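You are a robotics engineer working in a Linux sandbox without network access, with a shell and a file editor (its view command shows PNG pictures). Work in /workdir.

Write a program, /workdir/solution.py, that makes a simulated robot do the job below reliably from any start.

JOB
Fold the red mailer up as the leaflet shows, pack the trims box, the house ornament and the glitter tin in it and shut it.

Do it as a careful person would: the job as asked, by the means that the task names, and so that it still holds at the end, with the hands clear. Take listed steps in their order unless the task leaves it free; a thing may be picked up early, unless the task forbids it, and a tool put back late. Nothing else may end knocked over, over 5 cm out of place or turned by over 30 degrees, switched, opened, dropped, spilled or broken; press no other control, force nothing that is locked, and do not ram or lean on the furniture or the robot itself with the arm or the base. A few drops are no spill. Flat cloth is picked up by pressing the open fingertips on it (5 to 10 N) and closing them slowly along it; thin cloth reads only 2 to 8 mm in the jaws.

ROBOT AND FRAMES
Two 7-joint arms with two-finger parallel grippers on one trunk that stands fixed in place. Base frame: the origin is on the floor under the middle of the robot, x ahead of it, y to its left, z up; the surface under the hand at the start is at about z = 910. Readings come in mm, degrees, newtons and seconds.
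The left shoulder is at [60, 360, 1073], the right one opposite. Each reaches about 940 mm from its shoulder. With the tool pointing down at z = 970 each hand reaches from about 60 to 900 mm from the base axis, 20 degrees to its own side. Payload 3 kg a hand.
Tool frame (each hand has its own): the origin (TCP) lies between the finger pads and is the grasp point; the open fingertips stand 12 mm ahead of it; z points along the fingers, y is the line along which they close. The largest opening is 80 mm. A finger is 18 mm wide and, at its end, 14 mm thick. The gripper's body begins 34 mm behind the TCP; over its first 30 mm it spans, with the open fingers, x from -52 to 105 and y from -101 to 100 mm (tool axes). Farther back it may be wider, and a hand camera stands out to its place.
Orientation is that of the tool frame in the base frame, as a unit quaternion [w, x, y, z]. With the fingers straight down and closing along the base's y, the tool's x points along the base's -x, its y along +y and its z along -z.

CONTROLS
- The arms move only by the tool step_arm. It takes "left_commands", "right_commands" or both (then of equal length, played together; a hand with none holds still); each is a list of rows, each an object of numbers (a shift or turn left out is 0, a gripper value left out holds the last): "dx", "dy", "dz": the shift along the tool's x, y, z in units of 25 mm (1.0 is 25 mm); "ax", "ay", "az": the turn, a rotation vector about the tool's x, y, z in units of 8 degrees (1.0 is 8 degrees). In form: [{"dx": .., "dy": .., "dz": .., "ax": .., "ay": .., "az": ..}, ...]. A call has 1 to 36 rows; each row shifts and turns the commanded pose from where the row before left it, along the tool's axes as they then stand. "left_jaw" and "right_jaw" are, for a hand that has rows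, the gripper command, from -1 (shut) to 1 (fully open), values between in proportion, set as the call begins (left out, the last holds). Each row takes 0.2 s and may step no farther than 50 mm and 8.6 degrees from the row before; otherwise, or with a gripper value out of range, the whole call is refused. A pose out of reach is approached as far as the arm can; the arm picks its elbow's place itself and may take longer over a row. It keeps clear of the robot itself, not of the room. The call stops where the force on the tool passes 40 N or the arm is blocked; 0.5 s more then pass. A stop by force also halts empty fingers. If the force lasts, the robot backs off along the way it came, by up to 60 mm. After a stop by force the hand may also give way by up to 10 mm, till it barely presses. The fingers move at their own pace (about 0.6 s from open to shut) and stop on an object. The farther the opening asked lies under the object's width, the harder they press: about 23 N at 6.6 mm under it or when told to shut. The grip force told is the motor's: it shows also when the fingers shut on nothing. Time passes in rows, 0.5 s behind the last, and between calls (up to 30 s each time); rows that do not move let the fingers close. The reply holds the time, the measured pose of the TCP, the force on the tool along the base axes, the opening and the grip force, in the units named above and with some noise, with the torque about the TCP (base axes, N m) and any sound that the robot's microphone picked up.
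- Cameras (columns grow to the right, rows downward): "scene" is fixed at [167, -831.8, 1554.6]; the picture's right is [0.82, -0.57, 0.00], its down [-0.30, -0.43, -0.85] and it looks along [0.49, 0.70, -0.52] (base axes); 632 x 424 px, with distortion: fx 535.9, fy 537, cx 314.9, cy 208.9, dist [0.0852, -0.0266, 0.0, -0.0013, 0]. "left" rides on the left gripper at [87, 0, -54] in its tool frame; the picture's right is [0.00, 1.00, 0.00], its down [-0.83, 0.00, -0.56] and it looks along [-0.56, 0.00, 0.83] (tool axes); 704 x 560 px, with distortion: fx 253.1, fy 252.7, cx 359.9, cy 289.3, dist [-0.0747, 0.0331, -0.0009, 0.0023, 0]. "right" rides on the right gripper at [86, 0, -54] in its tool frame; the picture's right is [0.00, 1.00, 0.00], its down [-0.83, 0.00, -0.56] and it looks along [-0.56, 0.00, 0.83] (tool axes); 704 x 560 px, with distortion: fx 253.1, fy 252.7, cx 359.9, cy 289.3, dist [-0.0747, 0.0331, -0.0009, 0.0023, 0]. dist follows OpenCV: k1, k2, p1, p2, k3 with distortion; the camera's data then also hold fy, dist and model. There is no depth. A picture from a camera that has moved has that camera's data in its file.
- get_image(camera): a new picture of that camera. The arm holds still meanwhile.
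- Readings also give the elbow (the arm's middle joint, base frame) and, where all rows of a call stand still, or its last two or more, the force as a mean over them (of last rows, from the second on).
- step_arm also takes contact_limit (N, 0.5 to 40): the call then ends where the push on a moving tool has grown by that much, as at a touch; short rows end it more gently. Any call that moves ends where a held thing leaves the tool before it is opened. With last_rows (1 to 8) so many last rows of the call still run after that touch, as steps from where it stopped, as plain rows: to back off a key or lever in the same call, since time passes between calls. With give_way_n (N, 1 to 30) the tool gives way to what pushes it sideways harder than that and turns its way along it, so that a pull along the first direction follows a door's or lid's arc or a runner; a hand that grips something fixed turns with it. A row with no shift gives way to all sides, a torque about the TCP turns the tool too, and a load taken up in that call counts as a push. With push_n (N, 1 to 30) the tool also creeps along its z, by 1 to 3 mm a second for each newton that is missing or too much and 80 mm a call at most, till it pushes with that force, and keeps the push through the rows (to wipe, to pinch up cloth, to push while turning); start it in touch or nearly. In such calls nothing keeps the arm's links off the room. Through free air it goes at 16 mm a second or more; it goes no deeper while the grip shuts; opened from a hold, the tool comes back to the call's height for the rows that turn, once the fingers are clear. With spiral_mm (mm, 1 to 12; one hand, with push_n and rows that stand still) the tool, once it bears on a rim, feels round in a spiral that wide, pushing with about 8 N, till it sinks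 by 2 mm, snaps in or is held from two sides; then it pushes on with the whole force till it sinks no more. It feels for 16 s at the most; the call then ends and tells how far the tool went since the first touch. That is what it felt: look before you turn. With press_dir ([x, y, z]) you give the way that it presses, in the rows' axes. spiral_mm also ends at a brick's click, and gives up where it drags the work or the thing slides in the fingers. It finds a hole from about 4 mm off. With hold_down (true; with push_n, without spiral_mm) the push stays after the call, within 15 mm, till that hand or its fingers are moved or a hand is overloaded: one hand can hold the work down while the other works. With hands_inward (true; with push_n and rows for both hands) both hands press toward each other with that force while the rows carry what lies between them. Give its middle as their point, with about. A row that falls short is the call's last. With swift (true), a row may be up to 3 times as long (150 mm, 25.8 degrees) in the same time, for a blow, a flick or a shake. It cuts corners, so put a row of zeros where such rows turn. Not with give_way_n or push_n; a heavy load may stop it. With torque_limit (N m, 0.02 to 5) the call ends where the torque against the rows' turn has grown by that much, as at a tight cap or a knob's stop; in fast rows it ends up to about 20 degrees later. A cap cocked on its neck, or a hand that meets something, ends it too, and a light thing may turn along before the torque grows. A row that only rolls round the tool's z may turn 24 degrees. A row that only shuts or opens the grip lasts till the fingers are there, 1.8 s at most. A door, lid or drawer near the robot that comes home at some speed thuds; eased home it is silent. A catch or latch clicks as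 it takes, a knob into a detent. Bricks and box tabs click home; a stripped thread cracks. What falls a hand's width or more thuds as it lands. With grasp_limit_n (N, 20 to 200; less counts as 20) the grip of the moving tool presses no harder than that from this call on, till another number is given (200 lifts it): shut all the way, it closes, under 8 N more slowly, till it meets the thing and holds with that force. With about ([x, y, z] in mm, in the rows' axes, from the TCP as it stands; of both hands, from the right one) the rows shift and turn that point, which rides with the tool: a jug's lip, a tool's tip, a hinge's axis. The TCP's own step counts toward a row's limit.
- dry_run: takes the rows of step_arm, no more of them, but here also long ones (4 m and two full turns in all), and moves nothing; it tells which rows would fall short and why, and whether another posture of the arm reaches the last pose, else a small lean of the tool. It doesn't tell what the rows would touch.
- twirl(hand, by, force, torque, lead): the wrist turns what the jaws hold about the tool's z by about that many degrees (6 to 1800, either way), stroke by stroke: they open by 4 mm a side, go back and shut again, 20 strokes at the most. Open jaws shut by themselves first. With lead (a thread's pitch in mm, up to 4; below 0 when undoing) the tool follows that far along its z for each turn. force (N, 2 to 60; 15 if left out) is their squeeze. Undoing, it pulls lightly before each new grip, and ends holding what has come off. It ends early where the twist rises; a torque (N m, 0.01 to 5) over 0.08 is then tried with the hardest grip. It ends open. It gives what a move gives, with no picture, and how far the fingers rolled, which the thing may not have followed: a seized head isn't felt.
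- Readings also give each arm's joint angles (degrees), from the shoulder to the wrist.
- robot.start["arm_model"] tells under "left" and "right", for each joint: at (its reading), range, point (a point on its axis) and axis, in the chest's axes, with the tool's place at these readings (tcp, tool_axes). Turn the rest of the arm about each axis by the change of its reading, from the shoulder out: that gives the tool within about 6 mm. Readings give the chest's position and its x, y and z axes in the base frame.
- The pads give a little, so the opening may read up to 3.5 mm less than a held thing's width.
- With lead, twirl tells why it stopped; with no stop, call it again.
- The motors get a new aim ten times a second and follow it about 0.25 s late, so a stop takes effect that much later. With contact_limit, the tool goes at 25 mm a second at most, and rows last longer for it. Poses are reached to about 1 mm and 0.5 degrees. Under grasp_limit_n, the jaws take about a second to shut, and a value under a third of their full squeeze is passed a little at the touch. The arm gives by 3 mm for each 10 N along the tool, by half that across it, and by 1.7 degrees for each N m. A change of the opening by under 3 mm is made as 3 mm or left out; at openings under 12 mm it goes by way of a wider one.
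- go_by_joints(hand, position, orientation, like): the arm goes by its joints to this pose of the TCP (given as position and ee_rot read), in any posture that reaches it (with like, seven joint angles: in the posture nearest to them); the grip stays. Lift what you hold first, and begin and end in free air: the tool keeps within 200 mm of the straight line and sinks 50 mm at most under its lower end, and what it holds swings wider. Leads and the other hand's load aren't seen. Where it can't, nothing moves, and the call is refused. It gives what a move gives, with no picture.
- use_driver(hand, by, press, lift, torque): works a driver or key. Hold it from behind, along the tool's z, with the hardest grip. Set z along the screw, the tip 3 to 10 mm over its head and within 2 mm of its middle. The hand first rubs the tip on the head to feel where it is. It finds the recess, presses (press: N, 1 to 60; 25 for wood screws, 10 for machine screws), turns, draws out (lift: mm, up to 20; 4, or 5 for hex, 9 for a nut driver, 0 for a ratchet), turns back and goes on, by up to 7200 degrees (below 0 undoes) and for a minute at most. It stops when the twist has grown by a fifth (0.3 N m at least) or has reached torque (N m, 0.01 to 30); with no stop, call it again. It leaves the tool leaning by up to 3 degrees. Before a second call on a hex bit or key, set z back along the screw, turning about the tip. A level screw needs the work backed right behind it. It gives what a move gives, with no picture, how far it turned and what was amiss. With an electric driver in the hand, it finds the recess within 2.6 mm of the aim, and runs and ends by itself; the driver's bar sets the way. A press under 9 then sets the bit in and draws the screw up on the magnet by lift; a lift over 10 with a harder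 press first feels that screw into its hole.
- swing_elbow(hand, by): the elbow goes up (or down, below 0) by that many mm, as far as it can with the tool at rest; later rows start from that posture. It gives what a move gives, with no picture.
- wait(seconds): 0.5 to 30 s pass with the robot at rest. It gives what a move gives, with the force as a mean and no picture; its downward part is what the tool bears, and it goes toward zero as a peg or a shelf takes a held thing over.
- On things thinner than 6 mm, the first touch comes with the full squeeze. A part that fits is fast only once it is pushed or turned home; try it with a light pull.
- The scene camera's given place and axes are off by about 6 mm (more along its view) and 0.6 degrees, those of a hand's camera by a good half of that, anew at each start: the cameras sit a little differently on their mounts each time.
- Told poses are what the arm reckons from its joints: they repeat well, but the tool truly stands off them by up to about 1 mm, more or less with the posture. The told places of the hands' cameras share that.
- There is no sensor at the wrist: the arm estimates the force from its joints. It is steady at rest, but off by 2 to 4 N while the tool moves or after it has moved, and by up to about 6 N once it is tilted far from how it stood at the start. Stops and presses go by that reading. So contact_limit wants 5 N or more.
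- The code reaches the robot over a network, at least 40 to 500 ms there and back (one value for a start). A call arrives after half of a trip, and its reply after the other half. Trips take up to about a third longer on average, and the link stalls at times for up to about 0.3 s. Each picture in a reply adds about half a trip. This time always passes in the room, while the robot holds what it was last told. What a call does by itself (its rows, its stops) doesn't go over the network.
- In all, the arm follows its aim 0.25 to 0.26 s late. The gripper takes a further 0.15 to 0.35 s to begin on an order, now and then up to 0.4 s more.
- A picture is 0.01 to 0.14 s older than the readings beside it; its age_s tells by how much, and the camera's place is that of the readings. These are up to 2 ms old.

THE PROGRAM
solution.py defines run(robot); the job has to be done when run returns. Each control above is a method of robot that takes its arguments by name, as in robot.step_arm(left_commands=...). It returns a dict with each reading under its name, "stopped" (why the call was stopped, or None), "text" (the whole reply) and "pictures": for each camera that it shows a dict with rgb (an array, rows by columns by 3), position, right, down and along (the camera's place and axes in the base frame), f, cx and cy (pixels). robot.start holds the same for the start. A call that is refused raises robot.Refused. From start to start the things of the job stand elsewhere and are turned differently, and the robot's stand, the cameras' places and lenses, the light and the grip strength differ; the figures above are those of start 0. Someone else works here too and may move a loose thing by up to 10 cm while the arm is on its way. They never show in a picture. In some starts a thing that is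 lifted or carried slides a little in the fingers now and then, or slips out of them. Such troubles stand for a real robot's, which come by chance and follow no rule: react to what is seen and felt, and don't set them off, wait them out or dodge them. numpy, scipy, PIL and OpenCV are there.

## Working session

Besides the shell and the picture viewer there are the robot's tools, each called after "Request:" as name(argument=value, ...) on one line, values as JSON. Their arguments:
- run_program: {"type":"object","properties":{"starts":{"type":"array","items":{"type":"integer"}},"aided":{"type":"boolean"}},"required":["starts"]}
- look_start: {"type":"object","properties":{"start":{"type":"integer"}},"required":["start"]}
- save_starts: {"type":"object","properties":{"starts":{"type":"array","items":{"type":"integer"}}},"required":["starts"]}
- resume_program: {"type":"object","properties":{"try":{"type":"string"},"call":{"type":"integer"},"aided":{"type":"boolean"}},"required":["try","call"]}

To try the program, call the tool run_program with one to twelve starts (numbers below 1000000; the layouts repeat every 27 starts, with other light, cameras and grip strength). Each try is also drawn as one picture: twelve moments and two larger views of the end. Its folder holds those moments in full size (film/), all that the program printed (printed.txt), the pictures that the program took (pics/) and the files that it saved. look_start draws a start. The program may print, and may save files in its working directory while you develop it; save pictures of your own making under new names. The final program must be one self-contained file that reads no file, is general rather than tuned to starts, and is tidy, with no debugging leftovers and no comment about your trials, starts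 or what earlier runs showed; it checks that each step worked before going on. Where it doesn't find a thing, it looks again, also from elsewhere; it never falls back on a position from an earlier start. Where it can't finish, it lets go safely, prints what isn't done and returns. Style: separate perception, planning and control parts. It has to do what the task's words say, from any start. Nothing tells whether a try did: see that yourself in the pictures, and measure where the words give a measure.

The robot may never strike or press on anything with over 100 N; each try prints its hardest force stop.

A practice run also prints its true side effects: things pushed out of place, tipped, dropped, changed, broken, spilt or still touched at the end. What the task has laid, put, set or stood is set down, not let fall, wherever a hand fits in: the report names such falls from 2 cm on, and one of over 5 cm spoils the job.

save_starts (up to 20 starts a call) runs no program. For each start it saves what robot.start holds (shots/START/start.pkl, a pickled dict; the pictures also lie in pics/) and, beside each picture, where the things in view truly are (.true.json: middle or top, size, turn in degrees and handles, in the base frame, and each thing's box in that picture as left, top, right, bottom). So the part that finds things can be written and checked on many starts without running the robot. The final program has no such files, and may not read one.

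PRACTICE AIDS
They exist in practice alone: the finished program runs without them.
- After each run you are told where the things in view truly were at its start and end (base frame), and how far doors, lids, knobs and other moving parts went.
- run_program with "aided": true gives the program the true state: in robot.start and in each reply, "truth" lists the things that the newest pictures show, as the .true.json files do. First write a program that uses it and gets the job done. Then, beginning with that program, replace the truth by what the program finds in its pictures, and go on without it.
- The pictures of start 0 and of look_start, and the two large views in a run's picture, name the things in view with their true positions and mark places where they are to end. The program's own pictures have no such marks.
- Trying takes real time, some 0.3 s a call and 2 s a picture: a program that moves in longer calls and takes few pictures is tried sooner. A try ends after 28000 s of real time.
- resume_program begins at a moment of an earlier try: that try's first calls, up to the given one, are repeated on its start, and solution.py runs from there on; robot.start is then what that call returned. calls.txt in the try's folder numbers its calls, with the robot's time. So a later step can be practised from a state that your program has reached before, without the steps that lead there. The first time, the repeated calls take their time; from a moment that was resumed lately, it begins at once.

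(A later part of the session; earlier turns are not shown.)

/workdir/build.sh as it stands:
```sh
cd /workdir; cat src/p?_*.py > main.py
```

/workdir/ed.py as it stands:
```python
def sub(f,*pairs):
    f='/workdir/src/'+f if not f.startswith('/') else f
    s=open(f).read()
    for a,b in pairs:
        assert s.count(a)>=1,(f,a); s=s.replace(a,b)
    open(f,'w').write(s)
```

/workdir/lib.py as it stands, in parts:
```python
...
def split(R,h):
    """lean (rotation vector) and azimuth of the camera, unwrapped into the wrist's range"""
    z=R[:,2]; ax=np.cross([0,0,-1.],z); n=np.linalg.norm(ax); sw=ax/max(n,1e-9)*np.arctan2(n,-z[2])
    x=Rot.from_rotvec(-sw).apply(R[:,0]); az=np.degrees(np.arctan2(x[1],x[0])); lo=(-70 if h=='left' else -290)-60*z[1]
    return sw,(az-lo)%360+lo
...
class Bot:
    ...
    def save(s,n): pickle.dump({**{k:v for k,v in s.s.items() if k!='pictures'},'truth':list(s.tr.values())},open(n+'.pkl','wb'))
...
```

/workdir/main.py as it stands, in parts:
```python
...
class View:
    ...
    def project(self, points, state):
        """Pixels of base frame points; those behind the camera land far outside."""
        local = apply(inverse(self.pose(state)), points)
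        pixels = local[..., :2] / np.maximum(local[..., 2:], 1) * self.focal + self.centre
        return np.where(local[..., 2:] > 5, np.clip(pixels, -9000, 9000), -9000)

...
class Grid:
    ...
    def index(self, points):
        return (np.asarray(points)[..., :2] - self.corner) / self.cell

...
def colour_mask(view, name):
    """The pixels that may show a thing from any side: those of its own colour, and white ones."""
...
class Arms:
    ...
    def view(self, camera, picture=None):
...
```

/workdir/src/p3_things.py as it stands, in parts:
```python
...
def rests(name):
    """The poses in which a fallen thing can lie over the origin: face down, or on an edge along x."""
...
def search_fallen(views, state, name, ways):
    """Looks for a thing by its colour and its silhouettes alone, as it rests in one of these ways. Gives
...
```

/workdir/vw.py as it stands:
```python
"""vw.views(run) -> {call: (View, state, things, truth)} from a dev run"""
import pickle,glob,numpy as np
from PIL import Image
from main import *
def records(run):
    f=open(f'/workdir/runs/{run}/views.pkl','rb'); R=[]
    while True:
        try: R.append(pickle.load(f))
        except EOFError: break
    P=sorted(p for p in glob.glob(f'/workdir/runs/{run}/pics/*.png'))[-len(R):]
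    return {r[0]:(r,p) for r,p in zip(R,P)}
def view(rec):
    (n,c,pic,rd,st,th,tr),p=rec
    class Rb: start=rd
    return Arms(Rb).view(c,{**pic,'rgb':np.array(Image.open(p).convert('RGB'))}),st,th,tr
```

```bash
cd /workdir && cat src/p4_room.py
```

```text
# =================================================================================================
# Planning: room for the work, for sliding the blank and for moving the things
# =================================================================================================

EDGE_TO_BASE = 93.0                              # leaves the front wall's rim out over the edge
BLANK_MIDDLE = np.array([0, 55.0, 0])
SHOULDERS = {hand: np.array([60, -360 * side, 1073]) for hand, side in SIDES.items()}
WORK_SPACE = (                                   # (u, v, v, z): what the folding needs, from z up
    (242, -58, 58, 0), (176, -78, 78, 0), (148, -124, 205, 0), (86, -124, 290, 0),
    (425, -30, 60, 90), (310, -200, 210, 90), (240, -200, 260, 90))


def hand_points(opening):
    points = np.vstack([wire_points(part, 9) for part in hand_parts(opening)])
    return points[np.unique(np.round(points / (9, 9, 12)), axis=0, return_index=True)[1]]


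def forearm_points(hand, poses):
    """For each tool pose, points under the forearm. It meets the wrist beside the tool's axis, and
    bulges along the axis of that joint toward the other arm."""
    def unit(vectors):
        return vectors / np.linalg.norm(vectors, axis=1, keepdims=True)

    side, poses = SIDES[hand], np.array(poses)
    wrists, fingers = poses[:, :3] @ (0, 0, -WRIST, 1), poses[:, :3, 2]
    to_elbow = unit(apply(turn("z", -4 * side), unit((SHOULDERS[hand] - wrists) * (1, 1, 0))) + (0, 0, 0.6))
    axes = unit(np.cross(fingers, to_elbow))
    joints = wrists + 88 * np.cross(axes, fingers)
    return np.stack([joints + to_elbow * along + axes * aside * side - (0, 0, 45 - 15 * (aside in (-45, bulge)))
                     for along, bulge in ((-35, 110), (0, 122), (40, 115), (80, 100), (120, 80))
                     for aside in np.linspace(-45, bulge, 6)], 1)


def thing_points(name):
    """Points all over a thing's footprint."""
    return wire_points(np.array([(x, y, 0) for x, y in THINGS[name][::len(THINGS[name]) // 6 + 1]]), 7)


def work_space_points():
    points = [(a, b, z) for u, v0, v1, z in WORK_SPACE for a in sweep(-u, u, 14) for b in sweep(v0, v1, 14)]
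    return np.array(points)


class Room:
    """The counter with its front edge and the heights of what stands on it."""

    def __init__(self, heights, z, edge):
        self.z, self.edge = z, edge
        self.heights = np.where(self.inland(MAP.points(z)) > 24, heights, 0)
        self.distances = np.array([ndimage.distance_transform_edt(self.heights <= level) for level in LEVELS])

    def inland(self, points):
        """How far points lie behind the counter's edge."""
        return points[..., 0] - self.edge[0] - self.edge[1] * points[..., 1]

    def edge_pose(self, y, inland):
        """The pose of a mailer that faces the edge from that far behind it."""
        return flat_pose(self.edge[0] + self.edge[1] * y + inland, y, self.z, -90 - bearing(1, self.edge[1]))

    def handy_pose(self, y):
        """Where along the counter's depth the hands work best on the mailer, once it need not stand out."""
        return self.edge_pose(y, np.clip(560 - self.edge[0], 66, 110))

    def without(self, things):
        """The room with the things, and their blurred borders in the map, taken out."""
        heights = self.heights.copy()
        for name, pose in things.items():
            footprint = MAP.cover([apply(pose, [(x, y, 0) for x, y in THINGS[name]])])
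            heights[ndimage.distance_transform_edt(~footprint) * MAP.cell < 22] = 0
        return Room(heights, self.z, self.edge)

    def holding(self, things, state=None):
        """The room with the things, and the mailer in that state, put in."""
        tops = [apply(pose, [(x, y, THING_HEIGHT) for x, y in THINGS[name]]) for name, pose in things.items()]
        panels = [apply(pose, [(u, v, CARD) for u, v in outline])
                  for pose, (*_, outline) in zip(panel_poses(state) if state else [], PANELS.values())]
        return self.filled(tops + panels)

    def filled(self, faces):
        """The room with something standing up to each of the faces."""
        heights = self.heights
        for points in faces:
            heights = np.maximum(heights, MAP.cover([points]) * (points[:, 2].max() - self.z))
        return Room(heights, self.z, self.edge)

    def lowered(self, heights):
        """The room with nothing higher than in another map."""
        return Room(np.minimum(self.heights, heights), self.z, self.edge)

    def reserving(self, slide, work_pose, *places):
        """An empty room in which all that the blank's slide and the folding need stands high, and
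        so do the surroundings of the places."""
        outlines = [outline for pose in slide for outline in blank_outlines(pose)]
        outlines += [apply(place, [(130 * cos(a), 130 * sin(a), 0) for a in range(0, 360, 30)]) for place in places]
        outlines += [apply(work_pose, corners((-u, u), (v0, v1), (0,)))[[0, 1, 3, 2]]
                     for u, v0, v1, z in WORK_SPACE if z < 30]
        return Room(ndimage.binary_dilation(MAP.cover(outlines), iterations=3) * 500, self.z, self.edge)

    def gaps(self, points):
        """For each point, the level distance to the nearest thing that reaches up to it."""
        level = np.maximum(np.searchsorted(LEVELS, points[..., 2] - self.z) - 1, 0)
        cell = np.clip(np.rint(MAP.index(points)).astype(int), 0, np.array(self.heights.shape) - 1)
        return self.distances[level, cell[..., 0], cell[..., 1]] * MAP.cell

    def clearance(self, poses, points):
        """The least gap round points that ride on each of the poses."""
        poses = np.array(poses)
        return self.gaps(points @ poses[:, :3, :3].transpose(0, 2, 1) + poses[:, None, :3, 3]).min(1)

    def arm_clearance(self, hand, poses, points):
        """The same for poses of a hand, with its forearm."""
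        return np.minimum(self.clearance(poses, points), self.gaps(forearm_points(hand, poses)).min(1))


def open_box(pose):
    """The state of the mailer at the pose when it is ready to be packed."""
    folds = {name: 90.0 * (name not in ("lid", "tuck") and "wing" not in name) for name in CREASES}
    return {**folds, "x": pose[0, 3], "y": pose[1, 3], "z": pose[2, 3], "yaw": yaw_of(pose)}


def strain(hand, pose):
    """How awkward a tool pose is for the arm: 0 if easy, over 1 if likely out of its reach."""
    arm = apply(pose, (0, 0, -WRIST)) - SHOULDERS[hand]
    azimuth = (lean_and_azimuth(pose, hand)[1] - bearing(arm[0], arm[1])) * -SIDES[hand]
    stretch = np.linalg.norm(arm) + 0.2 * max(arm[2] - 80, 0)
    return max(0, (stretch - 700) / 85, (380 - stretch) / 100, (abs(azimuth - 100) - 115) / 40)


def risen(hand, pose, height):
    """The pose that much higher. An outstretched arm gets there by swinging up from its shoulder."""
    arm = apply(raised(pose, height), (0, 0, -WRIST)) - SHOULDERS[hand]
    if np.linalg.norm(arm) < 720:
        return raised(pose, height)
    return turn("y", -bearing(arm[0], height), SHOULDERS[hand]) @ pose


def choose_work_pose(room, inland=EDGE_TO_BASE):
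    """Where along the counter's edge the folding has the most room."""
    points = work_space_points()

    def cost(y):
        return np.exp(-room.gaps(apply(room.edge_pose(y, inland), points)) / 10).sum() + abs(y - 70) / 10

    return room.edge_pose(min(range(0, 201, 5), key=cost), inland)


def plan_slide(room, start, goal):
    """The poses through which the flat blank is best slid, on the counter and clear of the rest."""
    rim = np.column_stack([RIMS.points, np.zeros(len(RIMS.points))])[RIMS.cut][::3]
    a, b = apply(start, BLANK_MIDDLE), apply(goal, BLANK_MIDDLE)
    swing = wrap(yaw_of(goal) - yaw_of(start))
    shares = sweep(0, 1, 1 / max(np.linalg.norm(b - a) / 12, abs(swing) / 3, 3))
    best = (np.inf, None)
    for bulge in itertools.product(range(-90, 91, 15), range(-120, 121, 20), (0,)):
        middles = a + np.outer(shares, b - a) + np.outer(np.minimum(1.5 * sin(180 * shares), 1), bulge)
        poses = [flat_pose(*middle, yaw_of(start) + swing * share) @ shift(*-BLANK_MIDDLE)
                 for middle, share in zip(middles, shares)]
        cost = (np.maximum(20 - room.clearance(poses, rim), 0) ** 2).mean() + np.linalg.norm(bulge) / 8
        cost += (np.maximum(85 - room.inland(middles), 0) ** 2 + np.maximum(middles[:, 0] - 640, 0) ** 2 / 60).mean()
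        best = min(best, (cost, poses), key=lambda pair: pair[0])
    return best[1]


NOTCHES = (((144.3, -55.4), (1, -1)), ((144.3, 55.4), (1, 1)), ((82.3, 220.9), (1, 1)))
NOTCH_OPENING = 30.0


def notch_pose(notch, side, azimuth, lean, gap):
    """One finger in an inner corner of the blank, that far from both rims and leaning over the card.
    The other rests on the card and so keeps it just off the counter, on which it would stick."""
    corner, out = np.array(NOTCHES[notch]) * (side, 1)
    along_x, along_y = np.sign(out @ downward(azimuth)[:2, :2])
    axes = downward(azimuth, -lean * along_x, 2.7 * along_y)
    return placed((*(corner + out * gap), CARD - 1.4), axes,
                  (-along_x * HALF_FINGER, along_y * NOTCH_OPENING / 2, TIP))


def plan_strokes(room, path):
    """Ways to begin a slide with the blank caged between two fingers in opposite notches, the best
    first: (how many poses of the path it gets through, hand: (notch, side, azimuth, lean))."""
    points = hand_points(NOTCH_OPENING)
    options = {hand: [] for hand in SIDES}
    for hand, *hold in itertools.product(SIDES, range(3), (1, -1), range(0, 360, 90), (0, 20)):
        poses = np.array(path) @ notch_pose(*hold, 0)
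        cost = np.maximum([max(strain(hand, pose), strain(hand, raised(pose, 50))) for pose in poses],
                          1.2 - room.clearance(poses, points) / 25)
        wrists = poses[:, 1] @ (0, 0, -WRIST / 2, 1)
        options[hand].append((hold, np.maximum.accumulate(cost), wrists))
    ways = []
    for (left, left_cost, left_y), (right, right_cost, right_y) in itertools.product(options["left"], options["right"]):
        if left[1] != right[1] and (left[0] == 0) != (right[0] == 0):
            crossing = np.maximum.accumulate(1 - (left_y - right_y - 60) / 120)
            cost = np.max([left_cost, right_cost, crossing], 0)
            count = np.count_nonzero(cost < 1)
            if count > 2:
                facing = sum(abs(wrap(yaw_of(path[count // 2]) + hold[2] - 180)) for hold in (left, right))
                merit = count / len(path) + 0.5 * (count == len(path)) - 0.3 * cost[count - 1] - facing / 2000
                merit -= 0.03 * (left[0] + right[0]) + (left[3] + right[3]) / 15
                ways.append((merit, count, {"left": left, "right": right}))
    return [way[1:] for way in sorted(ways, key=lambda way: -way[0])]


GRASP_OPENING = 70.0


def plain_grasp(name, azimuth):
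    """The grasp, in the thing's frame, with which it can be put into the box."""
    return placed((0, -5 * (name == "house ornament"), 5), downward(azimuth, 7 if SLOTS[name] else 3), (0, 0, TIP))


def grasp_choices(name, plain):
    """(cost, grasp in the thing's frame) of the plain grasps, or of all."""
    round_thing = name == "glitter tin"
    for end in range(0, 360, 15) if round_thing else (-90, 90):
        yield 0.0, plain_grasp(name, end)
        skews = (0,) if round_thing else (0, -12, 12, -24, 24)
        for skew, pitch, roll in [] if plain else itertools.product(skews, (0, -15, 20, 35), (0, -8, 8)):
            height = 2 + HALF_FINGER * abs(sin(pitch)) + (GRASP_OPENING / 2 + FINGER) * abs(sin(roll))
            point = (0, -5 * (name == "house ornament"), height)
            yield (0.1 + abs(skew) / 40 + abs(pitch) / 120 + abs(roll) / 14,
                   placed(point, downward(end + skew, pitch, roll), (0, 0, TIP)))


def way_down(pose):
    """The poses through which the hand comes down to a grasp or a release."""
    return [raised(backed(pose, 50), 45), raised(backed(pose, 20), 12), pose]


def awkwardness(room, hand, pose, points):
    """The cost of working in a pose, from its strain and its clearance; over 3 it is no option."""
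    poses = way_down(pose)
    worst, gap = max(strain(hand, each) for each in poses), room.arm_clearance(hand, poses, points).min()
    return np.inf if worst > 1.15 or gap < 5 else worst ** 2 + max(30 - gap, 0) ** 2 / 350


def ranked(ways, most):
    """Of ways (cost, ...), those that cost less than that, the cheapest first."""
    return sorted((way for way in ways if way[0] < most), key=lambda way: way[0])


def plan_grasps(room, name, pose, plain):
    """(cost, hand, grasp in the thing's frame) of the grasps that have room."""
    points = hand_points(GRASP_OPENING)
    return ranked([(cost + awkwardness(room, hand, pose @ grasp, points) + abs(wrap(yaw_of(pose @ grasp) - 180)) / 600
                    + max(side * (pose[1, 3] - 120) + 60, 0) / 250, hand, grasp)
                   for cost, grasp in grasp_choices(name, plain)
                   for hand, side in SIDES.items() if side * (pose[1, 3] - 70) < (170 if plain else 260)], 3)


def thinned(grasps, pose):
    """The best grasp of each hand from each side."""
    best = {}
    for cost, hand, grasp in grasps:
        best.setdefault((hand, round(yaw_of(pose @ grasp) / 60) % 6), (cost, hand, grasp))
    return list(best.values())


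def pushing_hands():
    """(cost, pose) of shut hands whose fingers reach along x to the origin, just off the counter."""
    points = hand_points(0)
    for azimuth, lean, lean_to in itertools.product(range(0, 360, 90), (0, 15, 30, 42), range(0, 360, 90)):
        pose = turn("z", lean_to) @ turn("y", lean) @ downward(azimuth - lean_to) @ shift(z=-TIP)
        fingers = apply(pose, points[points[:, 2] > -5])
        pose = shift(-fingers[:, 0].max(), 0, 4 - fingers[:, 2].min()) @ pose
        if (lean or not lean_to) and apply(pose, points[points[:, 2] < -30])[:, 2].min() > 3 + 19 * (lean_to == 0):
            yield lean / 100 + 0.2 * abs(sin(azimuth)), pose


def plan_pushes(room, name, pose):
    """(cost, hand, its poses, the thing's last pose) of pushes with the shut fingers, straight or
    round a bend, after which the thing can be taken. It turns till it lies flat against them."""
    hand, points, foot = "right" if pose[1, 3] < 150 else "left", hand_points(0), thing_points(name)
    ways = []
    for face, slant, bend in itertools.product(range(0, 360, 90), (0, -20, 20), (0, 0.3, -0.3, 0.6, -0.6)):
        if bend * slant < 0 or bend and name == "glitter tin":
            continue
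        contact = turn("z", face) @ shift(x=apply(turn("z", -face), foot)[:, 0].min())
        step = turn("z", bend * 7) @ shift(x=14) @ turn("z", bend * 7)
        track = np.array([pose @ contact @ turn("z", slant) @ np.linalg.matrix_power(step, k) for k in range(13)])
        passed = [each @ turn("z", -slant * max(1 - k / 4, 0)) @ inverse(contact) for k, each in enumerate(track)]
        track[0] = track[0] @ shift(x=-8)
        gaps = room.clearance(passed, foot)
        hands = ranked([(cost + awkwardness(room, hand, track[0] @ touch, points), touch)
                        for cost, touch in pushing_hands()], 3.5)
        for count in (3, 5, 7, 10, 13):
            end = passed[count - 1]
            if gaps[:count].min() < min(gaps[0], 8) or gaps[count - 1] < 8 or room.inland(end[:3, 3]) < 70:
                break
            strokes = [(cost, list(track[:count] @ touch)) for cost, touch in hands]
            strokes = ranked([(cost + awkwardness(room, hand, poses[-1], points), poses) for cost, poses in strokes
                              if room.arm_clearance(hand, poses, points).min() >= 5], 6)
            for grasp_cost, *_ in plan_grasps(room, name, end, False)[:1] if strokes else ():
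                ways += [(cost + 2 * grasp_cost + count / 10 + abs(bend) + abs(slant) / 50, hand, poses, end)
                         for cost, poses in strokes[:2]]
    return ranked(ways, np.inf)


def plan_topples(room, name, pose, height):
    """(cost, hand, its poses) of pushes that tip over a thing that stands on an edge, along the pose's x."""
    hand, points = "right" if pose[1, 3] < 150 else "left", hand_points(0)
    ways = []
    for face, (cost, touch) in itertools.product((90, -90), pushing_hands()):
        poses = [pose @ turn("z", face) @ shift(x, 0, 0.7 * height) @ touch for x in sweep(-17, 0.3 * height, 8)]
        bed = room.clearance([pose @ turn("z", face) @ shift(x=height / 2 + 9) @ turn("z", 90)], thing_points(name))[0]
        cost += sum(awkwardness(room, hand, each, points) for each in (poses[0], poses[-1])) + max(25 - bed, 0) / 10
        ways += [(cost, hand, poses)] * int(bed > 0)
    return ranked(ways, 7)


def plan_parking(room, later, taken, name, pose, hand, grasp):
    """(cost, pose) of the places to set a thing down in. room: as it is now; later: as it will be
    when the thing is fetched; taken: a Room in which the places that have to stay free stand high."""
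    points, foot = hand_points(GRASP_OPENING), thing_points(name)
    spots = [room.edge_pose(y, inland) @ turn("z", yaw) for inland in range(60, 420, 20)
             for y in range(-420, 560, 20) for yaw in range(0, 360, 45)]
    gaps = np.minimum(taken.clearance(spots, foot), room.clearance(spots, foot) - 8)
    ways = []
    for spot, gap in zip(spots, gaps):
        if gap > 8 and abs(wrap(yaw_of(spot @ grasp) - yaw_of(pose @ grasp))) < 120 and strain(hand, spot @ grasp) < 1:
            cost = awkwardness(room, hand, spot @ grasp, points)
            if cost < 3:
                cost += min(3 + room.inland(spot[:3, 3]) / 150,
                            *(awkwardness(later, hand, spot @ plain_grasp(name, end), points) for end in (-90, 90)))
                ways.append((cost + max(30 - gap, 0) / 25 + np.linalg.norm(spot[:2, 3] - pose[:2, 3]) / 400, spot))
    return ranked(ways, np.inf)


def plan_routes(room, hand, start, end, points, detours, loaded):
    """(cost, poses) of ways from start to end, straight or by a detour where the hand turns.
    A load might slip, so it is kept low and away from the counter's edge."""
    def cost(marks):
        poses = np.array([pose for a, b in zip(marks, marks[1:]) for pose in between(a, b, hand, 25, 12)])
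        risk = (poses[:, 2, 3] - room.z - 20) / 500 + np.maximum(65 - room.inland(poses[:, :3, 3]), 0) / 130
        close = np.maximum(22 - room.arm_clearance(hand, poses, points), 0) ** 2 / 40
        return (close + loaded * risk).sum() + 20 * max(0, max(strain(hand, mark) for mark in marks[1:]) - 0.9)

    def leg(a, b):
        """Up as far as it takes, over and down."""
        arcs = {lift: [raised(mark, max(min(a[2, 3], b[2, 3]) + lift - mark[2, 3], 0)) for mark in (a, b)] + [b]
                for lift in (0, 35, 70, 110, 160, 220)}
        return ranked([(cost([a, *arc]) + lift / 100, arc) for lift, arc in arcs.items()], np.inf)[0]

    ways = [leg(start, end)]
    for detour in detours:
        come, turned = make_pose(detour, start), make_pose(detour, end)
        (first_cost, first), (last_cost, last) = leg(start, come), leg(turned, end)
        ways.append((first_cost + cost([come, turned]) + last_cost + 1 - loaded, first + [turned] + last))
    return ranked(ways, np.inf)
```

```bash
cd /workdir && sed -n '/^def rests/,/^def carve_heights/p' src/p3_things.py | head -150; grep -n "^def \|^[A-Z_]* = " src/p3_things.py
```

```text
def rests(name):
    """The poses in which a fallen thing can lie over the origin: face down, or on an edge along x."""
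    outline = np.array(THINGS[name], float)
    yield turn("y", 180, (0, 0, THING_HEIGHT / 2))
    for a, b in list(zip(outline, np.roll(outline, -1, 0)))[:1 if name == "glitter tin" else 3]:
        pose = turn("x", 90) @ turn("z", -bearing(*(b - a)))
        points = apply(pose, body_points(name))
        yield shift(*-(points.min(0) + points.max(0) * (1, 1, 0)) / (2, 2, 1)) @ pose


def colour_mask(view, name):
    """The pixels that may show a thing from any side: those of its own colour, and white ones."""
    r, g, b = cv2.split(view.rgb)
    white = (view.rgb.min(-1) > 1.7 * np.median(view.rgb.min(-1)[view.red < 0.5])) & (view.red < 0.5)
    tint = {"trims box": (g - np.maximum(r, b)) / (g + 12), "glitter tin": (b - np.maximum(r, g)) / (b + 12)}
    own = tint[name] > 0.16 if name in tint else white
    return [cv2.morphologyEx(np.uint8(mask * view.shown), cv2.MORPH_CLOSE, np.ones((5, 5)))
            for mask in (own, own | white)]


def search_fallen(views, state, name, ways):
    """Looks for a thing by its colour and its silhouettes alone, as it rests in one of these ways. Gives
    how well they match, from 0 to 1, the level pose under it and how it rests on that."""
    z = state["z"]
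    masks, body = [colour_mask(view, name) for view in views], body_points(name)

    def match(place, rest):
        scores = []
        for view, (own, mask) in zip(views, masks):
            pixels = view.project(apply(flat_pose(*place[:2], z, place[2]) @ rest, body), state)
            if sample(view.shown, pixels).mean() > 0.8:
                corner = np.maximum(pixels.min(0).astype(int) - 8, 0)
                window = tuple(map(slice, corner[::-1], pixels.max(0).astype(int)[::-1] + 9))
                inside = cv2.fillConvexPoly(np.zeros_like(mask[window]),
                                            cv2.convexHull(np.int32((pixels - corner) * 8)), 1, shift=3)
                near = cv2.dilate(inside, np.ones((11, 11)))
                union = (inside * view.shown[window] + (near - inside) * mask[window]).sum()
                scores.append((inside & mask[window]).sum() / union * min(3 * own[window][inside > 0].mean(), 1))
        return sum(scores) / (len(scores) + 0.1)

    guesses = []
    for view, (own, _) in zip(views, masks):
        _, _, blobs, middles = cv2.connectedComponentsWithStats(own)
        eye, rays = view.pose(state)[:3, 3], view.rays(middles[1:], state)
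        for area, ray in zip(blobs[1:, cv2.CC_STAT_AREA], rays):
            distance = (z + 20 - eye[2]) / min(ray[2], -0.01)
            if distance < 700 and 500 < area * distance ** 2 / view.focal.prod() < 9000:
                guesses += [((*(eye + ray * distance)[:2], yaw), rest) for yaw in range(0, 360, 30) for rest in ways]
    best = (0.0, None, None)
    for place, rest in sorted(guesses, key=lambda guess: -match(*guess))[:12]:
        for step in (12, 8, 6, 4, 3, 2, 1.5, 1):
            place = max((place + step * np.array(way) for way in itertools.product((0, -1, 1), repeat=3)),
                        key=lambda option: match(option, rest))
        best = max(best, (match(place, rest), flat_pose(*place[:2], z, place[2]), rest), key=lambda fit: fit[0])
    return best


def bare_counter(view, state):
    """Which pixels have the colour of the counter round the mailer, which of these aren't inside a
    rough patch, as a dark thing's are, and which are smooth."""
    ring = apply(mailer_pose(state), [(280 * cos(a), 70 + 260 * sin(a), 0) for a in range(0, 360, 3)])
    ring = view.project(ring, state)
    colours = sample(view.rgb, ring)[sample(view.shown, ring) > 0.99]
    if len(colours) < 15:
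        return np.zeros((3, *view.shown.shape), np.float32)
    level = colours.mean(1)
    relative = (view.rgb + 10) / (np.median(colours[level <= np.percentile(level, 70)], 0) + 10)
    plain = (relative.max(-1) < 1.9) & (np.ptp(relative, axis=-1) < 0.22 * relative.mean(-1))
    shade = np.log(relative.mean(-1))
    rough = np.abs(cv2.GaussianBlur(shade, (0, 0), 0.8) - cv2.GaussianBlur(shade, (0, 0), 3))
    rough = cv2.GaussianBlur(rough, (0, 0), 3)
    patches = cv2.erode(cv2.dilate(np.uint8(rough > 0.04), np.ones((7, 7))), np.ones((19, 19))) > 0
    return np.float32([plain, plain & ~patches, plain & (rough < 0.02)]) * view.shown


def find_counter_edge(views, state):
    """The counter's front edge as (x at y = 0, x per y), or None. Seen from over the counter it is
    a long line of change, with bare counter behind it, that keeps its place from view to view."""
    grid = Grid((200, 760), (-400, 520), 2.0)
    slopes = np.arange(-0.06, 0.061, 0.003)
    lines, seen, bare = 0, 1, 0
    for view in views:
        pixels = grid.pixels(view, state["z"], state)
        colours = np.log(cv2.GaussianBlur(sample(view.rgb, pixels), (7, 1), 0) + 15)
        change = np.minimum(np.linalg.norm(np.gradient(colours, axis=0), axis=-1), 0.2)
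        blank = cv2.dilate(sample(view.red, pixels), np.ones((9, 9))) > 0.5
        plain = sample(bare_counter(view, state)[0], pixels)
        shown = (sample(view.shown, pixels) > 0.99) & ~blank
        seen, bare = seen + shown.sum(1), bare + (plain * shown).sum(1)
        change *= np.roll(cv2.blur(plain, (1, 9)), -8, 0) * (shown & (grid.x < view.pose(state)[0, 3] - 10))
        change *= np.minimum(detail(view, grid.points(state["z"]), state), 0.5)
        shears = [np.array([[1, 0, 0], [k, 1, k * grid.corner[1] / grid.cell]]) for k in slopes]
        sums = np.array([cv2.warpAffine(change, shear, change.shape[::-1],
                                        flags=cv2.WARP_INVERSE_MAP + cv2.INTER_LINEAR).sum(1) for shear in shears])
        lines = lines + np.sqrt(np.maximum(sums - ndimage.median_filter(sums, (1, 15)), 0) + 0.5) - np.sqrt(0.5)
    bare, seen = (np.roll(ndimage.uniform_filter1d(1.0 * counts, 61), -34) for counts in (bare, seen))
    lines *= (bare / seen) ** 2
    k, row = np.unravel_index(lines[:, 2:-2].argmax(), lines[:, 2:-2].shape)
    peak = lines[k, row:row + 5]
    if peak.max() < 1:
        return None
    return grid.corner[0] + grid.cell * np.average(row + np.arange(5), weights=peak ** 2), slopes[k]


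MAP = Grid((300, 1204), (-700, 700), 4.0)
LEVELS = np.array([3, 12, 24, 40, 60, 85, 110, 150, 200, 260])


def carve_heights(views, state):
3:def top_colours(name, x, y):
25:def depth_in(outline, x, y):
33:def features(rgb):
38:def detail(view, points, state):
44:def in_sight(view, points, state):
51:def search_things(views, state, names, grid, z):
80:def fit_thing(views, state, name, pose, spread=(10, 10, 0, 0, 0, 15)):
119:def body_points(name):
123:def rests(name):
133:def colour_mask(view, name):
143:def search_fallen(views, state, name, ways):
180:def bare_counter(view, state):
198:def find_counter_edge(views, state):
227:MAP = Grid((300, 1204), (-700, 700), 4.0)
228:LEVELS = np.array([3, 12, 24, 40, 60, 85, 110, 150, 200, 260])
231:def carve_heights(views, state):
248:def slope_heights(views, state, place):
```

```bash
cd /workdir && python3 - <<'E'
import vw, numpy as np
from PIL import Image
R=vw.records('153_start122')
ks=[k for k in R if 588<k<=644]
print([(k,R[k][0][1]) for k in ks])
ims=[]
for k in [620,624,629,792]:
    k=min(R,key=lambda a:abs(a-k)); ims.append(np.array(Image.open(R[k][1]).convert('RGB').resize((528,420)))); print(k)
Image.fromarray(np.vstack([np.hstack(ims[:2]),np.hstack(ims[2:])])).save('/tmp/a.png')
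E
```

```text
[(593, 'right'), (597, 'right'), (601, 'right'), (605, 'right'), (610, 'left'), (615, 'right'), (620, 'left'), (625, 'right'), (629, 'right'), (634, 'right'), (635, 'left'), (640, 'right'), (644, 'right')]
620
625
629
792
```

View /tmp/a.png

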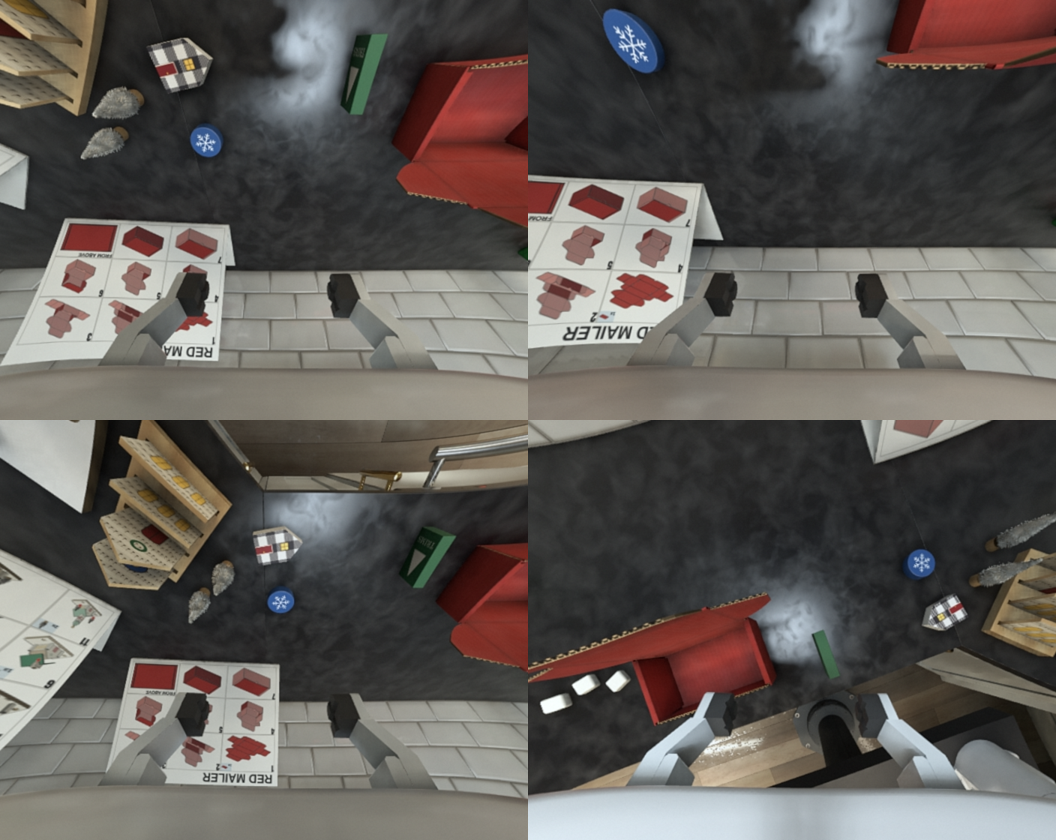

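```bash
cd /workdir && ls runs/153_start122/pics/*.png | wc -l; ls runs/153_start122/pics/ | tail -4; ls runs/153_start122/pics/ | head -8; python3 -c "
import vw
R=vw.records('153_start122'); print(len(R)); print([(k,R[k][0][1],R[k][1][-16:]) for k in R if 585<k<645])"; sed -n 1,50p src/p3_things.py; ls t*.py | tr '\n' ' '; grep -l "search_fallen" t*.py
```

```text
229
991_right.json
991_right.png
996_left.json
996_left.png
000_left.json
000_left.png
000_right.json
000_right.png
000_scene.json
000_scene.png
003_right.json
003_right.png
226
[(586, 'right', 'cs/1104_left.png'), (587, 'left', 's/1109_right.png'), (588, 'scene', 'cs/1114_left.png'), (593, 'right', 's/1119_right.png'), (597, 'right', 's/1123_right.png'), (601, 'right', 'cs/112_right.png'), (605, 'right', 's/1131_right.png'), (610, 'left', 'cs/1132_left.png'), (615, 'right', 's/1137_right.png'), (620, 'left', 's/1142_right.png'), (625, 'right', 's/1146_right.png'), (629, 'right', 's/1150_right.png'), (634, 'right', 'cs/1155_left.png'), (635, 'left', 's/1160_right.png'), (640, 'right', 'cs/1165_left.png'), (644, 'right', 's/1170_right.png')]


def top_colours(name, x, y):
    """How a thing that lies on the dark counter looks from above, at these places on it."""
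    white = (225, 225, 225)
    if name == "trims box":
        layers = [(True, (55, 105, 65)), ((y > -10) & (np.abs(x) < (32 - y) * 0.345), white),
                  ((np.abs(x) < 19) & (np.abs(y + 24.5) < 4), (105, 145, 115))]
    elif name == "house ornament":
        column, row = np.abs(np.abs(x) - 13.7) < 7, np.abs(wrap(y - 3, 28.3)) < 7
        layers = [(True, (70, 70, 75)), (column | row, (125, 125, 125)), (column & row, white),
                  ((np.abs(x) < 5.5) & (y < -12), (150, 55, 60)),
                  ((np.abs(x) < 5.5) & (np.abs(y - 8) < 5.5), (215, 185, 100))]
    else:
        radius, angle = np.hypot(x, y), np.abs(wrap(bearing(x, y), 60))
        out, aside = radius * cos(angle), radius * sin(angle)
        twigs = (aside < 4) & ((np.abs(out - aside - 9) < 1) | (np.abs(out - aside - 13) < 0.7))
        layers = [(True, (55, 85, 160)), ((radius < 18) & ((aside < 0.9) | twigs), white)]
    colours = np.full((*x.shape, 3), 50, np.float32)
    for where, colour in layers:
        colours[where & (depth_in(THINGS[name], x, y) > 0)] = colour
    return colours


def depth_in(outline, x, y):
    """How far places lie inside a convex, counter-clockwise outline."""
    outline = np.array(outline, float)
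    sides = np.roll(outline, -1, 0) - outline
    sides /= np.linalg.norm(sides, axis=1, keepdims=True)
    return np.min([dx * (y - b) - dy * (x - a) for (a, b), (dx, dy) in zip(outline, sides)], 0)


def features(rgb):
    """Brightness and, weighted more, two colour differences."""
    return (rgb @ np.array([[0.33, 1.5, -0.5], [0.33, -1.5, -0.5], [0.33, 0, 1]])).astype(np.float32)


def detail(view, points, state):
    """How many pixels of the view a square mm of a level face at the points fills."""
    to_eye = view.pose(state)[:3, 3] - points
    return view.focal.prod() * np.maximum(to_eye[..., 2], 0) / np.linalg.norm(to_eye, axis=-1) ** 3


def in_sight(view, points, state):
    """Which points neither the robot nor the mailer hides."""
    eye = view.pose(state)[:3, 3]
    clear = RIMS.depths(panel_poses(state), eye, points - eye) > 1
    return clear & (sample(view.shown, view.project(points, state)) > 0.99)


t1.py t10.py t11.py t12.py t13.py t14.py t15.py t16.py t17.py t18.py t19.py t2.py t20.py t21.py t22.py t23.py t24.py t25.py t26.py t27.py t28.py t29.py t3.py t30.py t31.py t32.py t33.py t34.py t35.py t36.py t37.py t38.py t39.py t4.py t40.py t41.py t42.py t43.py t44.py t45.py t46.py t47.py t48.py t49.py t5.py t50.py t51.py t6.py t7.py t8.py t9.py 
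```

```bash
cd /workdir && sed -i "s#P=sorted(p for p in glob.glob(f'/workdir/runs/{run}/pics/\*.png'))#P=sorted(glob.glob(f'/workdir/runs/{run}/pics/*.png'),key=lambda p:(int(p.split('/')[-1].split('_')[0]),p))#" vw.py && grep -n "P=" vw.py && python3 - <<'E'
import vw, numpy as np
from main import *
from PIL import Image
R=vw.records('153_start122')
ims=[]
for k in [625,629,640,799]:
    v,st,th,tr=vw.view(R[k]); own,m=colour_mask(v,'trims box')
    px=v.project(np.array([[537,-32,935.]]),st)[0].astype(int); print(R[k][1],px)
    w=np.s_[max(px[1]-60,0):max(px[1]-60,0)+120,max(px[0]-60,0):max(px[0]-60,0)+120]
    a=v.rgb.clip(0,255).astype(np.uint8)[w]; b=np.dstack([m*255,own*255,m*0]).astype(np.uint8)[w]
    ims.append(cv2.resize(np.vstack([a,b]),None,fx=2,fy=2,interpolation=0))
Image.fromarray(np.hstack(ims)).save('/tmp/a.png')
E
grep -l "fallen" runs/*/log.txt | tr '\n' ' '
```

```text
10:    P=sorted(glob.glob(f'/workdir/runs/{run}/pics/*.png'),key=lambda p:(int(p.split('/')[-1].split('_')[0]),p))[-len(R):]
/workdir/runs/153_start122/pics/675_right.png [311 299]
/workdir/runs/153_start122/pics/679_right.png [395 312]
/workdir/runs/153_start122/pics/690_right.png [299 291]
/workdir/runs/153_start122/pics/854_right.png [358 285]
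runs/116_start41/log.txt runs/133_start81/log.txt runs/153_start122/log.txt 
```

View /tmp/a.png

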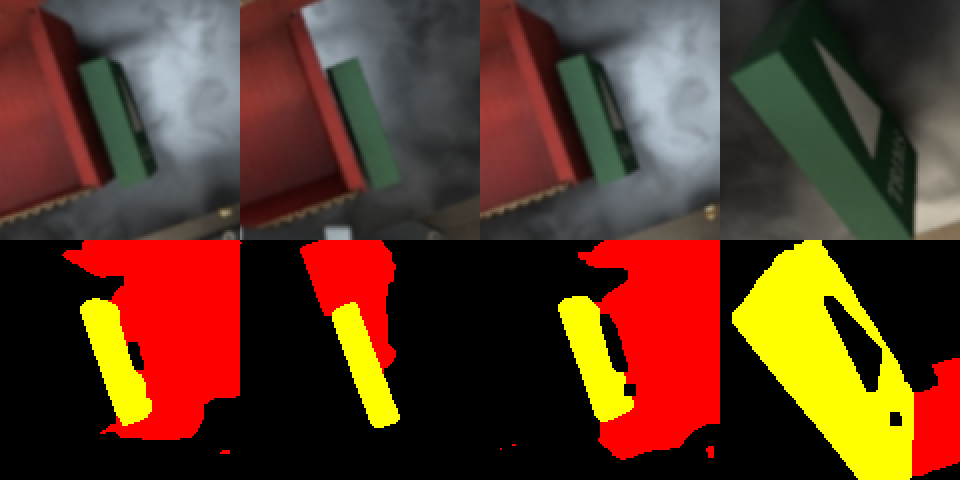

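```bash
cd /workdir && grep -h "fallen" runs/116_start41/log.txt runs/133_start81/log.txt | cut -c1-120; grep -l "find_fallen\|fallen" t*.py dev*.py
```

```text
 #473 fallen trims box True 0.67 h80 [ 760 -195   86] true [ 759 -194  950  -90   90]
 #510 fallen trims box True 0.85 h0 [ 706 -195   93] true [ 709 -195  919  -90  180]
 #518 fallen trims box True 0.72 h0 [ 710 -194   92] true [ 709 -195  919  -90  180]
 #523 fallen trims box True 0.85 h0 [ 708 -194   92] true [ 709 -195  919  -90  180]
 #541 fallen trims box True 0.72 h0 [589 140  90] true [571 136 922 -92 180]
 #699 fallen glitter tin True 0.74 h0 [ 715 -195    7] true [ 715 -197  919  113  180]
 #707 fallen glitter tin True 0.71 h0 [ 715 -197   -1] true [ 715 -197  919  113  180]
 #719 fallen glitter tin True 0.87 h0 [ 714 -195   10] true [ 715 -197  919  113  180]
 #755 fallen glitter tin True 0.92 h0 [ 650 -204   25] true [ 651 -205  919  104  180]
 #763 fallen glitter tin True 0.67 h0 [ 651 -207   42] true [ 651 -205  919  104  180]
 #775 fallen glitter tin True 0.75 h51 [ 645 -193   76] true [ 651 -205  919  104  180]
 #804 fallen glitter tin True 0.91 h0 [ 651 -204  -23] true [ 651 -205  919  104  180]
 #812 fallen glitter tin True 0.67 h0 [ 650 -207   17] true [ 651 -205  919  104  180]
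 #817 fallen glitter tin True 0.74 h51 [ 642 -191   38] true [ 651 -205  919  104  180]
 #846 fallen glitter tin True 0.91 h0 [ 650 -203   14] true [ 651 -205  919  104  180]
 #854 fallen glitter tin True 0.68 h0 [ 650 -207   16] true [ 651 -205  919  104  180]
 #859 fallen glitter tin True 0.75 h51 [ 641 -191   42] true [ 651 -205  919  104  180]
 #888 fallen glitter tin True 0.91 h0 [ 651 -204   23] true [ 651 -205  919  104  180]
 #896 fallen glitter tin True 0.68 h0 [ 651 -207   12] true [ 651 -205  919  104  180]
 #901 fallen glitter tin True 0.74 h51 [ 642 -188   46] true [ 651 -205  919  104  180]
 #930 fallen glitter tin True 0.91 h0 [ 651 -203    0] true [ 651 -205  919  104  180]
 #938 fallen glitter tin True 0.68 h0 [ 651 -208    0] true [ 651 -205  919  104  180]
 #967 fallen glitter tin True 0.92 h0 [ 651 -204   -8] true [ 651 -205  919  104  180]
 #975 fallen glitter tin True 0.67 h0 [ 651 -206   29] true [ 651 -205  919  104  180]
 #987 fallen glitter tin True 0.75 h51 [ 642 -189   48] true [ 651 -205  919  104  180]
 #1016 fallen glitter tin True 0.91 h0 [ 650 -204   44] true [ 651 -205  919  104  180]
 #1024 fallen glitter tin True 0.67 h0 [ 651 -207   30] true [ 651 -205  919  104  180]
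 #1029 fallen glitter tin True 0.74 h51 [ 642 -191   39] true [ 651 -205  919  104  180]
 #1058 fallen glitter tin True 0.91 h0 [ 650 -203   -2] true [ 651 -205  919  104  180]
 #1066 fallen glitter tin True 0.68 h0 [ 651 -207   19] true [ 651 -205  919  104  180]
 #1071 fallen glitter tin True 0.74 h51 [ 647 -202   83] true [ 651 -205  919  104  180]
 #1087 fallen glitter tin True 0.74 h51 [558  78 100] true [564  79 922  41 180]
 #480 fallen house ornament True 0.75 h75 [525 194 170] true [515  91 922 -90   0]
 #488 fallen house ornament True 0.81 h0 [527 195 -96] true [515  91 922 -90   0]
dev.py
```

```bash
cd /workdir && cat drop.py; python3 - <<'E'
import ed
ed.sub('p3_things.py',
('''    """The pixels that may show a thing from any side: those of its own colour, and white ones."""
    r, g, b = cv2.split(view.rgb)
    white = (view.rgb.min(-1) > 1.7 * np.median(view.rgb.min(-1)[view.red < 0.5])) & (view.red < 0.5)
    tint = {"trims box": (g - np.maximum(r, b)) / (g + 12), "glitter tin": (b - np.maximum(r, g)) / (b + 12)}
    own = tint[name] > 0.16 if name in tint else white
    return [cv2.morphologyEx(np.uint8(mask * view.shown), cv2.MORPH_CLOSE, np.ones((5, 5)))
            for mask in (own, own | white)]
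''','''    """The pixels that may show a thing from any side: patches of its colour, with what is printed on them."""
    r, g, b = cv2.split(view.rgb)
    white = (view.rgb.min(-1) > 1.7 * np.median(view.rgb.min(-1)[view.red < 0.5])) & (view.red < 0.5)
    tint = {"trims box": (g - np.maximum(r, b)) / (g + 12), "glitter tin": (b - np.maximum(r, g)) / (b + 12)}
    mask = np.uint8((tint[name] > 0.16 if name in tint else white) * view.shown)
    mask = cv2.morphologyEx(mask, cv2.MORPH_CLOSE, np.ones((5, 5)))
    for outline in cv2.findContours(mask, cv2.RETR_EXTERNAL, cv2.CHAIN_APPROX_SIMPLE)[0] if name in tint else ():
        cv2.fillConvexPoly(mask, cv2.convexHull(outline), 1)
    return mask * np.uint8(view.shown)
'''),
('''        for view, (own, mask) in zip(views, masks):''','''        for view, mask in zip(views, masks):'''),
('''.sum() / union * min(3 * own[window][inside > 0].mean(), 1))''','''.sum() / union)'''),
('''    for view, (own, _) in zip(views, masks):
        _, _, blobs, middles = cv2.connectedComponentsWithStats(own)''','''    for view, mask in zip(views, masks):
        _, _, blobs, middles = cv2.connectedComponentsWithStats(mask)'''))
E
bash build.sh; cat > t52.py <<'E'
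"""search_fallen old against new on stored views of fallen things"""
import sys,vw,numpy as np,main,main_v152 as old,time
from multiprocessing import Pool
def job(a):
    run,name,ks=a; R=vw.records(run); V=[vw.view(R[k]) for k in ks]; views=[v[0] for v in V]; st=V[-1][1]
    t=[t for v in V for t in v[3] or [] if t['name']==name]
    o='%s %s %s true %s'%(run,name,ks[-2:] if len(ks)<3 else '%d views'%len(ks),np.round([*t[-1]['centre'],t[-1]['yaw'],t[-1]['tilt']]).astype(int) if t else None)
    for M in (old,main):
        o+=' |'
        for rest in M.rests(name):
            m,p,r=M.search_fallen(views,st,name,[rest])
            o+=' %.2f'%m+('(%d,%d)'%(p[0,3],p[1,3]) if p is not None and M is main else '')
    return o
if __name__=='__main__':
    J=[]
    for run,name,ends in (('153_start122','trims box',[629,644,694,792,799,804,809]),('116_start41','trims box',[473,510,518,523]),('116_start41','glitter tin',[699,707,719,755,763,775])):
        K=list(vw.records(run))
        for e in ends:
            i=K.index(e); J.append((run,name,K[i-1:i+1] if K[i]-K[i-1] in(4,) and e not in(523,719,775,799,804,809) else [e]))
    for o in Pool(8).map(job,J): print(o)
E
timeout 550 python3 t52.py
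```

```text
"""test patch: each thing is dropped once, turned"""
from main import *
def patch(modes):
    def p(job):
        carry=job.carry; left=dict(modes)
        def f(hand,name,grasp,*poses):
            if name not in left or len(poses)<2: return carry(hand,name,grasp,*poses)
            x,y,z,pitch,roll=left.pop(name); a=job.arms
            for az in (180,160,200,140,220,120,240,100):
                path=[raised(a.aim[hand],110),placed((x,y,1090),downward(az))]+[placed((x,y,1090),downward(az,pitch*k,roll*k)) for k in (.25,.5,.75,1)]+[placed((x,y,910+z),downward(az,pitch,roll))]*2
                if a.reaches({hand:path}) and a._in_reach({hand+"_commands":rows_along([a.aim[hand],*a._fill({hand:path},40)[hand][:36]])}): break
            print('drop',name,az)
            a.move({hand:path},step=15,carrying=True)
            a.set_jaws(hand,80); a.move({hand:[raised(a.aim[hand],80)]+[placed((x-40,y,1090),downward(az,pitch*k,roll*k)) for k in (.6,.3,0)]}); a.forget(hand)
            raise LostGrip('test drop')
        job.carry=f
    return p
def inbox(modes):
    def p(job):
        carry=job.carry; left=dict(modes)
        def f(hand,name,grasp,*poses):
            carry(hand,name,grasp,*poses)
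            if name not in left or len(poses)<2: return
            du,dv,dz=left.pop(name); a=job.arms
            a.move({hand:[shift(*job.world.mailer[:3,:3]@(du,dv,dz))@a.aim[hand]]*2}); a.set_jaws(hand,70); a.forget(hand)
            raise LostGrip('test drop')
        job.carry=f
    return p
153_start122 trims box [625, 629] true [537 -32 935 -90  90] | 0.66 0.60 0.63 0.60 | 0.45(536,-23) 0.60(531,-29) 0.79(538,-30) 0.60(531,-29)
153_start122 trims box [640, 644] true [537 -32 935 -90  90] | 0.63 0.58 0.58 0.58 | 0.42(537,-28) 0.59(528,-33) 0.78(539,-31) 0.59(528,-33)
153_start122 trims box [690, 694] true [537 -32 935 -90  90] | 0.64 0.59 0.62 0.59 | 0.45(535,-22) 0.59(532,-30) 0.78(538,-30) 0.59(532,-30)
153_start122 trims box [788, 792] true [537 -32 935 -90  90] | 0.65 0.60 0.64 0.60 | 0.42(537,-29) 0.59(530,-30) 0.76(538,-30) 0.59(530,-30)
153_start122 trims box [799] true [537 -32 935 -90  90] | 0.63 0.54 0.73 0.54 | 0.68(532,-18) 0.62(557,-50) 0.84(535,-31) 0.62(557,-50)
153_start122 trims box [804] true [537 -32 935 -90  90] | 0.65 0.50 0.76 0.50 | 0.76(549,-15) 0.58(510,-55) 0.87(535,-31) 0.58(510,-55)
153_start122 trims box [809] true [537 -32 935 -90  90] | 0.64 0.52 0.80 0.52 | 0.73(567,-15) 0.56(522,-30) 0.87(538,-30) 0.56(522,-30)
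116_start41 trims box [473] true [ 759 -194  950  -90   90] | 0.39 0.79 0.59 0.79 | 0.41(753,-196) 0.82(759,-195) 0.59(754,-188) 0.82(759,-195)
116_start41 trims box [510] true [ 709 -195  919  -90  180] | 0.00 0.00 0.00 0.00 | 0.00 0.00 0.00 0.00
116_start41 trims box [518] true [ 709 -195  919  -90  180] | 0.77 0.62 0.62 0.62 | 0.86(708,-194) 0.63(722,-199) 0.63(708,-204) 0.63(722,-199)
116_start41 trims box [523] true [ 709 -195  919  -90  180] | 0.85 0.60 0.64 0.60 | 0.87(708,-193) 0.61(677,-197) 0.64(700,-196) 0.61(677,-197)
116_start41 glitter tin [699] true [ 715 -197  919  113  180] | 0.00 0.00 | 0.00 0.00
116_start41 glitter tin [707] true [ 715 -197  919  113  180] | 0.82 0.64 | 0.86(715,-197) 0.63(714,-202)
116_start41 glitter tin [719] true [ 715 -197  919  113  180] | 0.87 0.74 | 0.87(714,-194) 0.74(701,-194)
116_start41 glitter tin [755] true [ 651 -205  919  104  180] | 0.19 0.38 | 0.26(659,-173) 0.39(640,-146)
116_start41 glitter tin [763] true [ 651 -205  919  104  180] | 0.75 0.63 | 0.86(650,-206) 0.62(651,-206)
116_start41 glitter tin [775] true [ 651 -205  919  104  180] | 0.76 0.75 | 0.76(648,-203) 0.73(635,-198)
```

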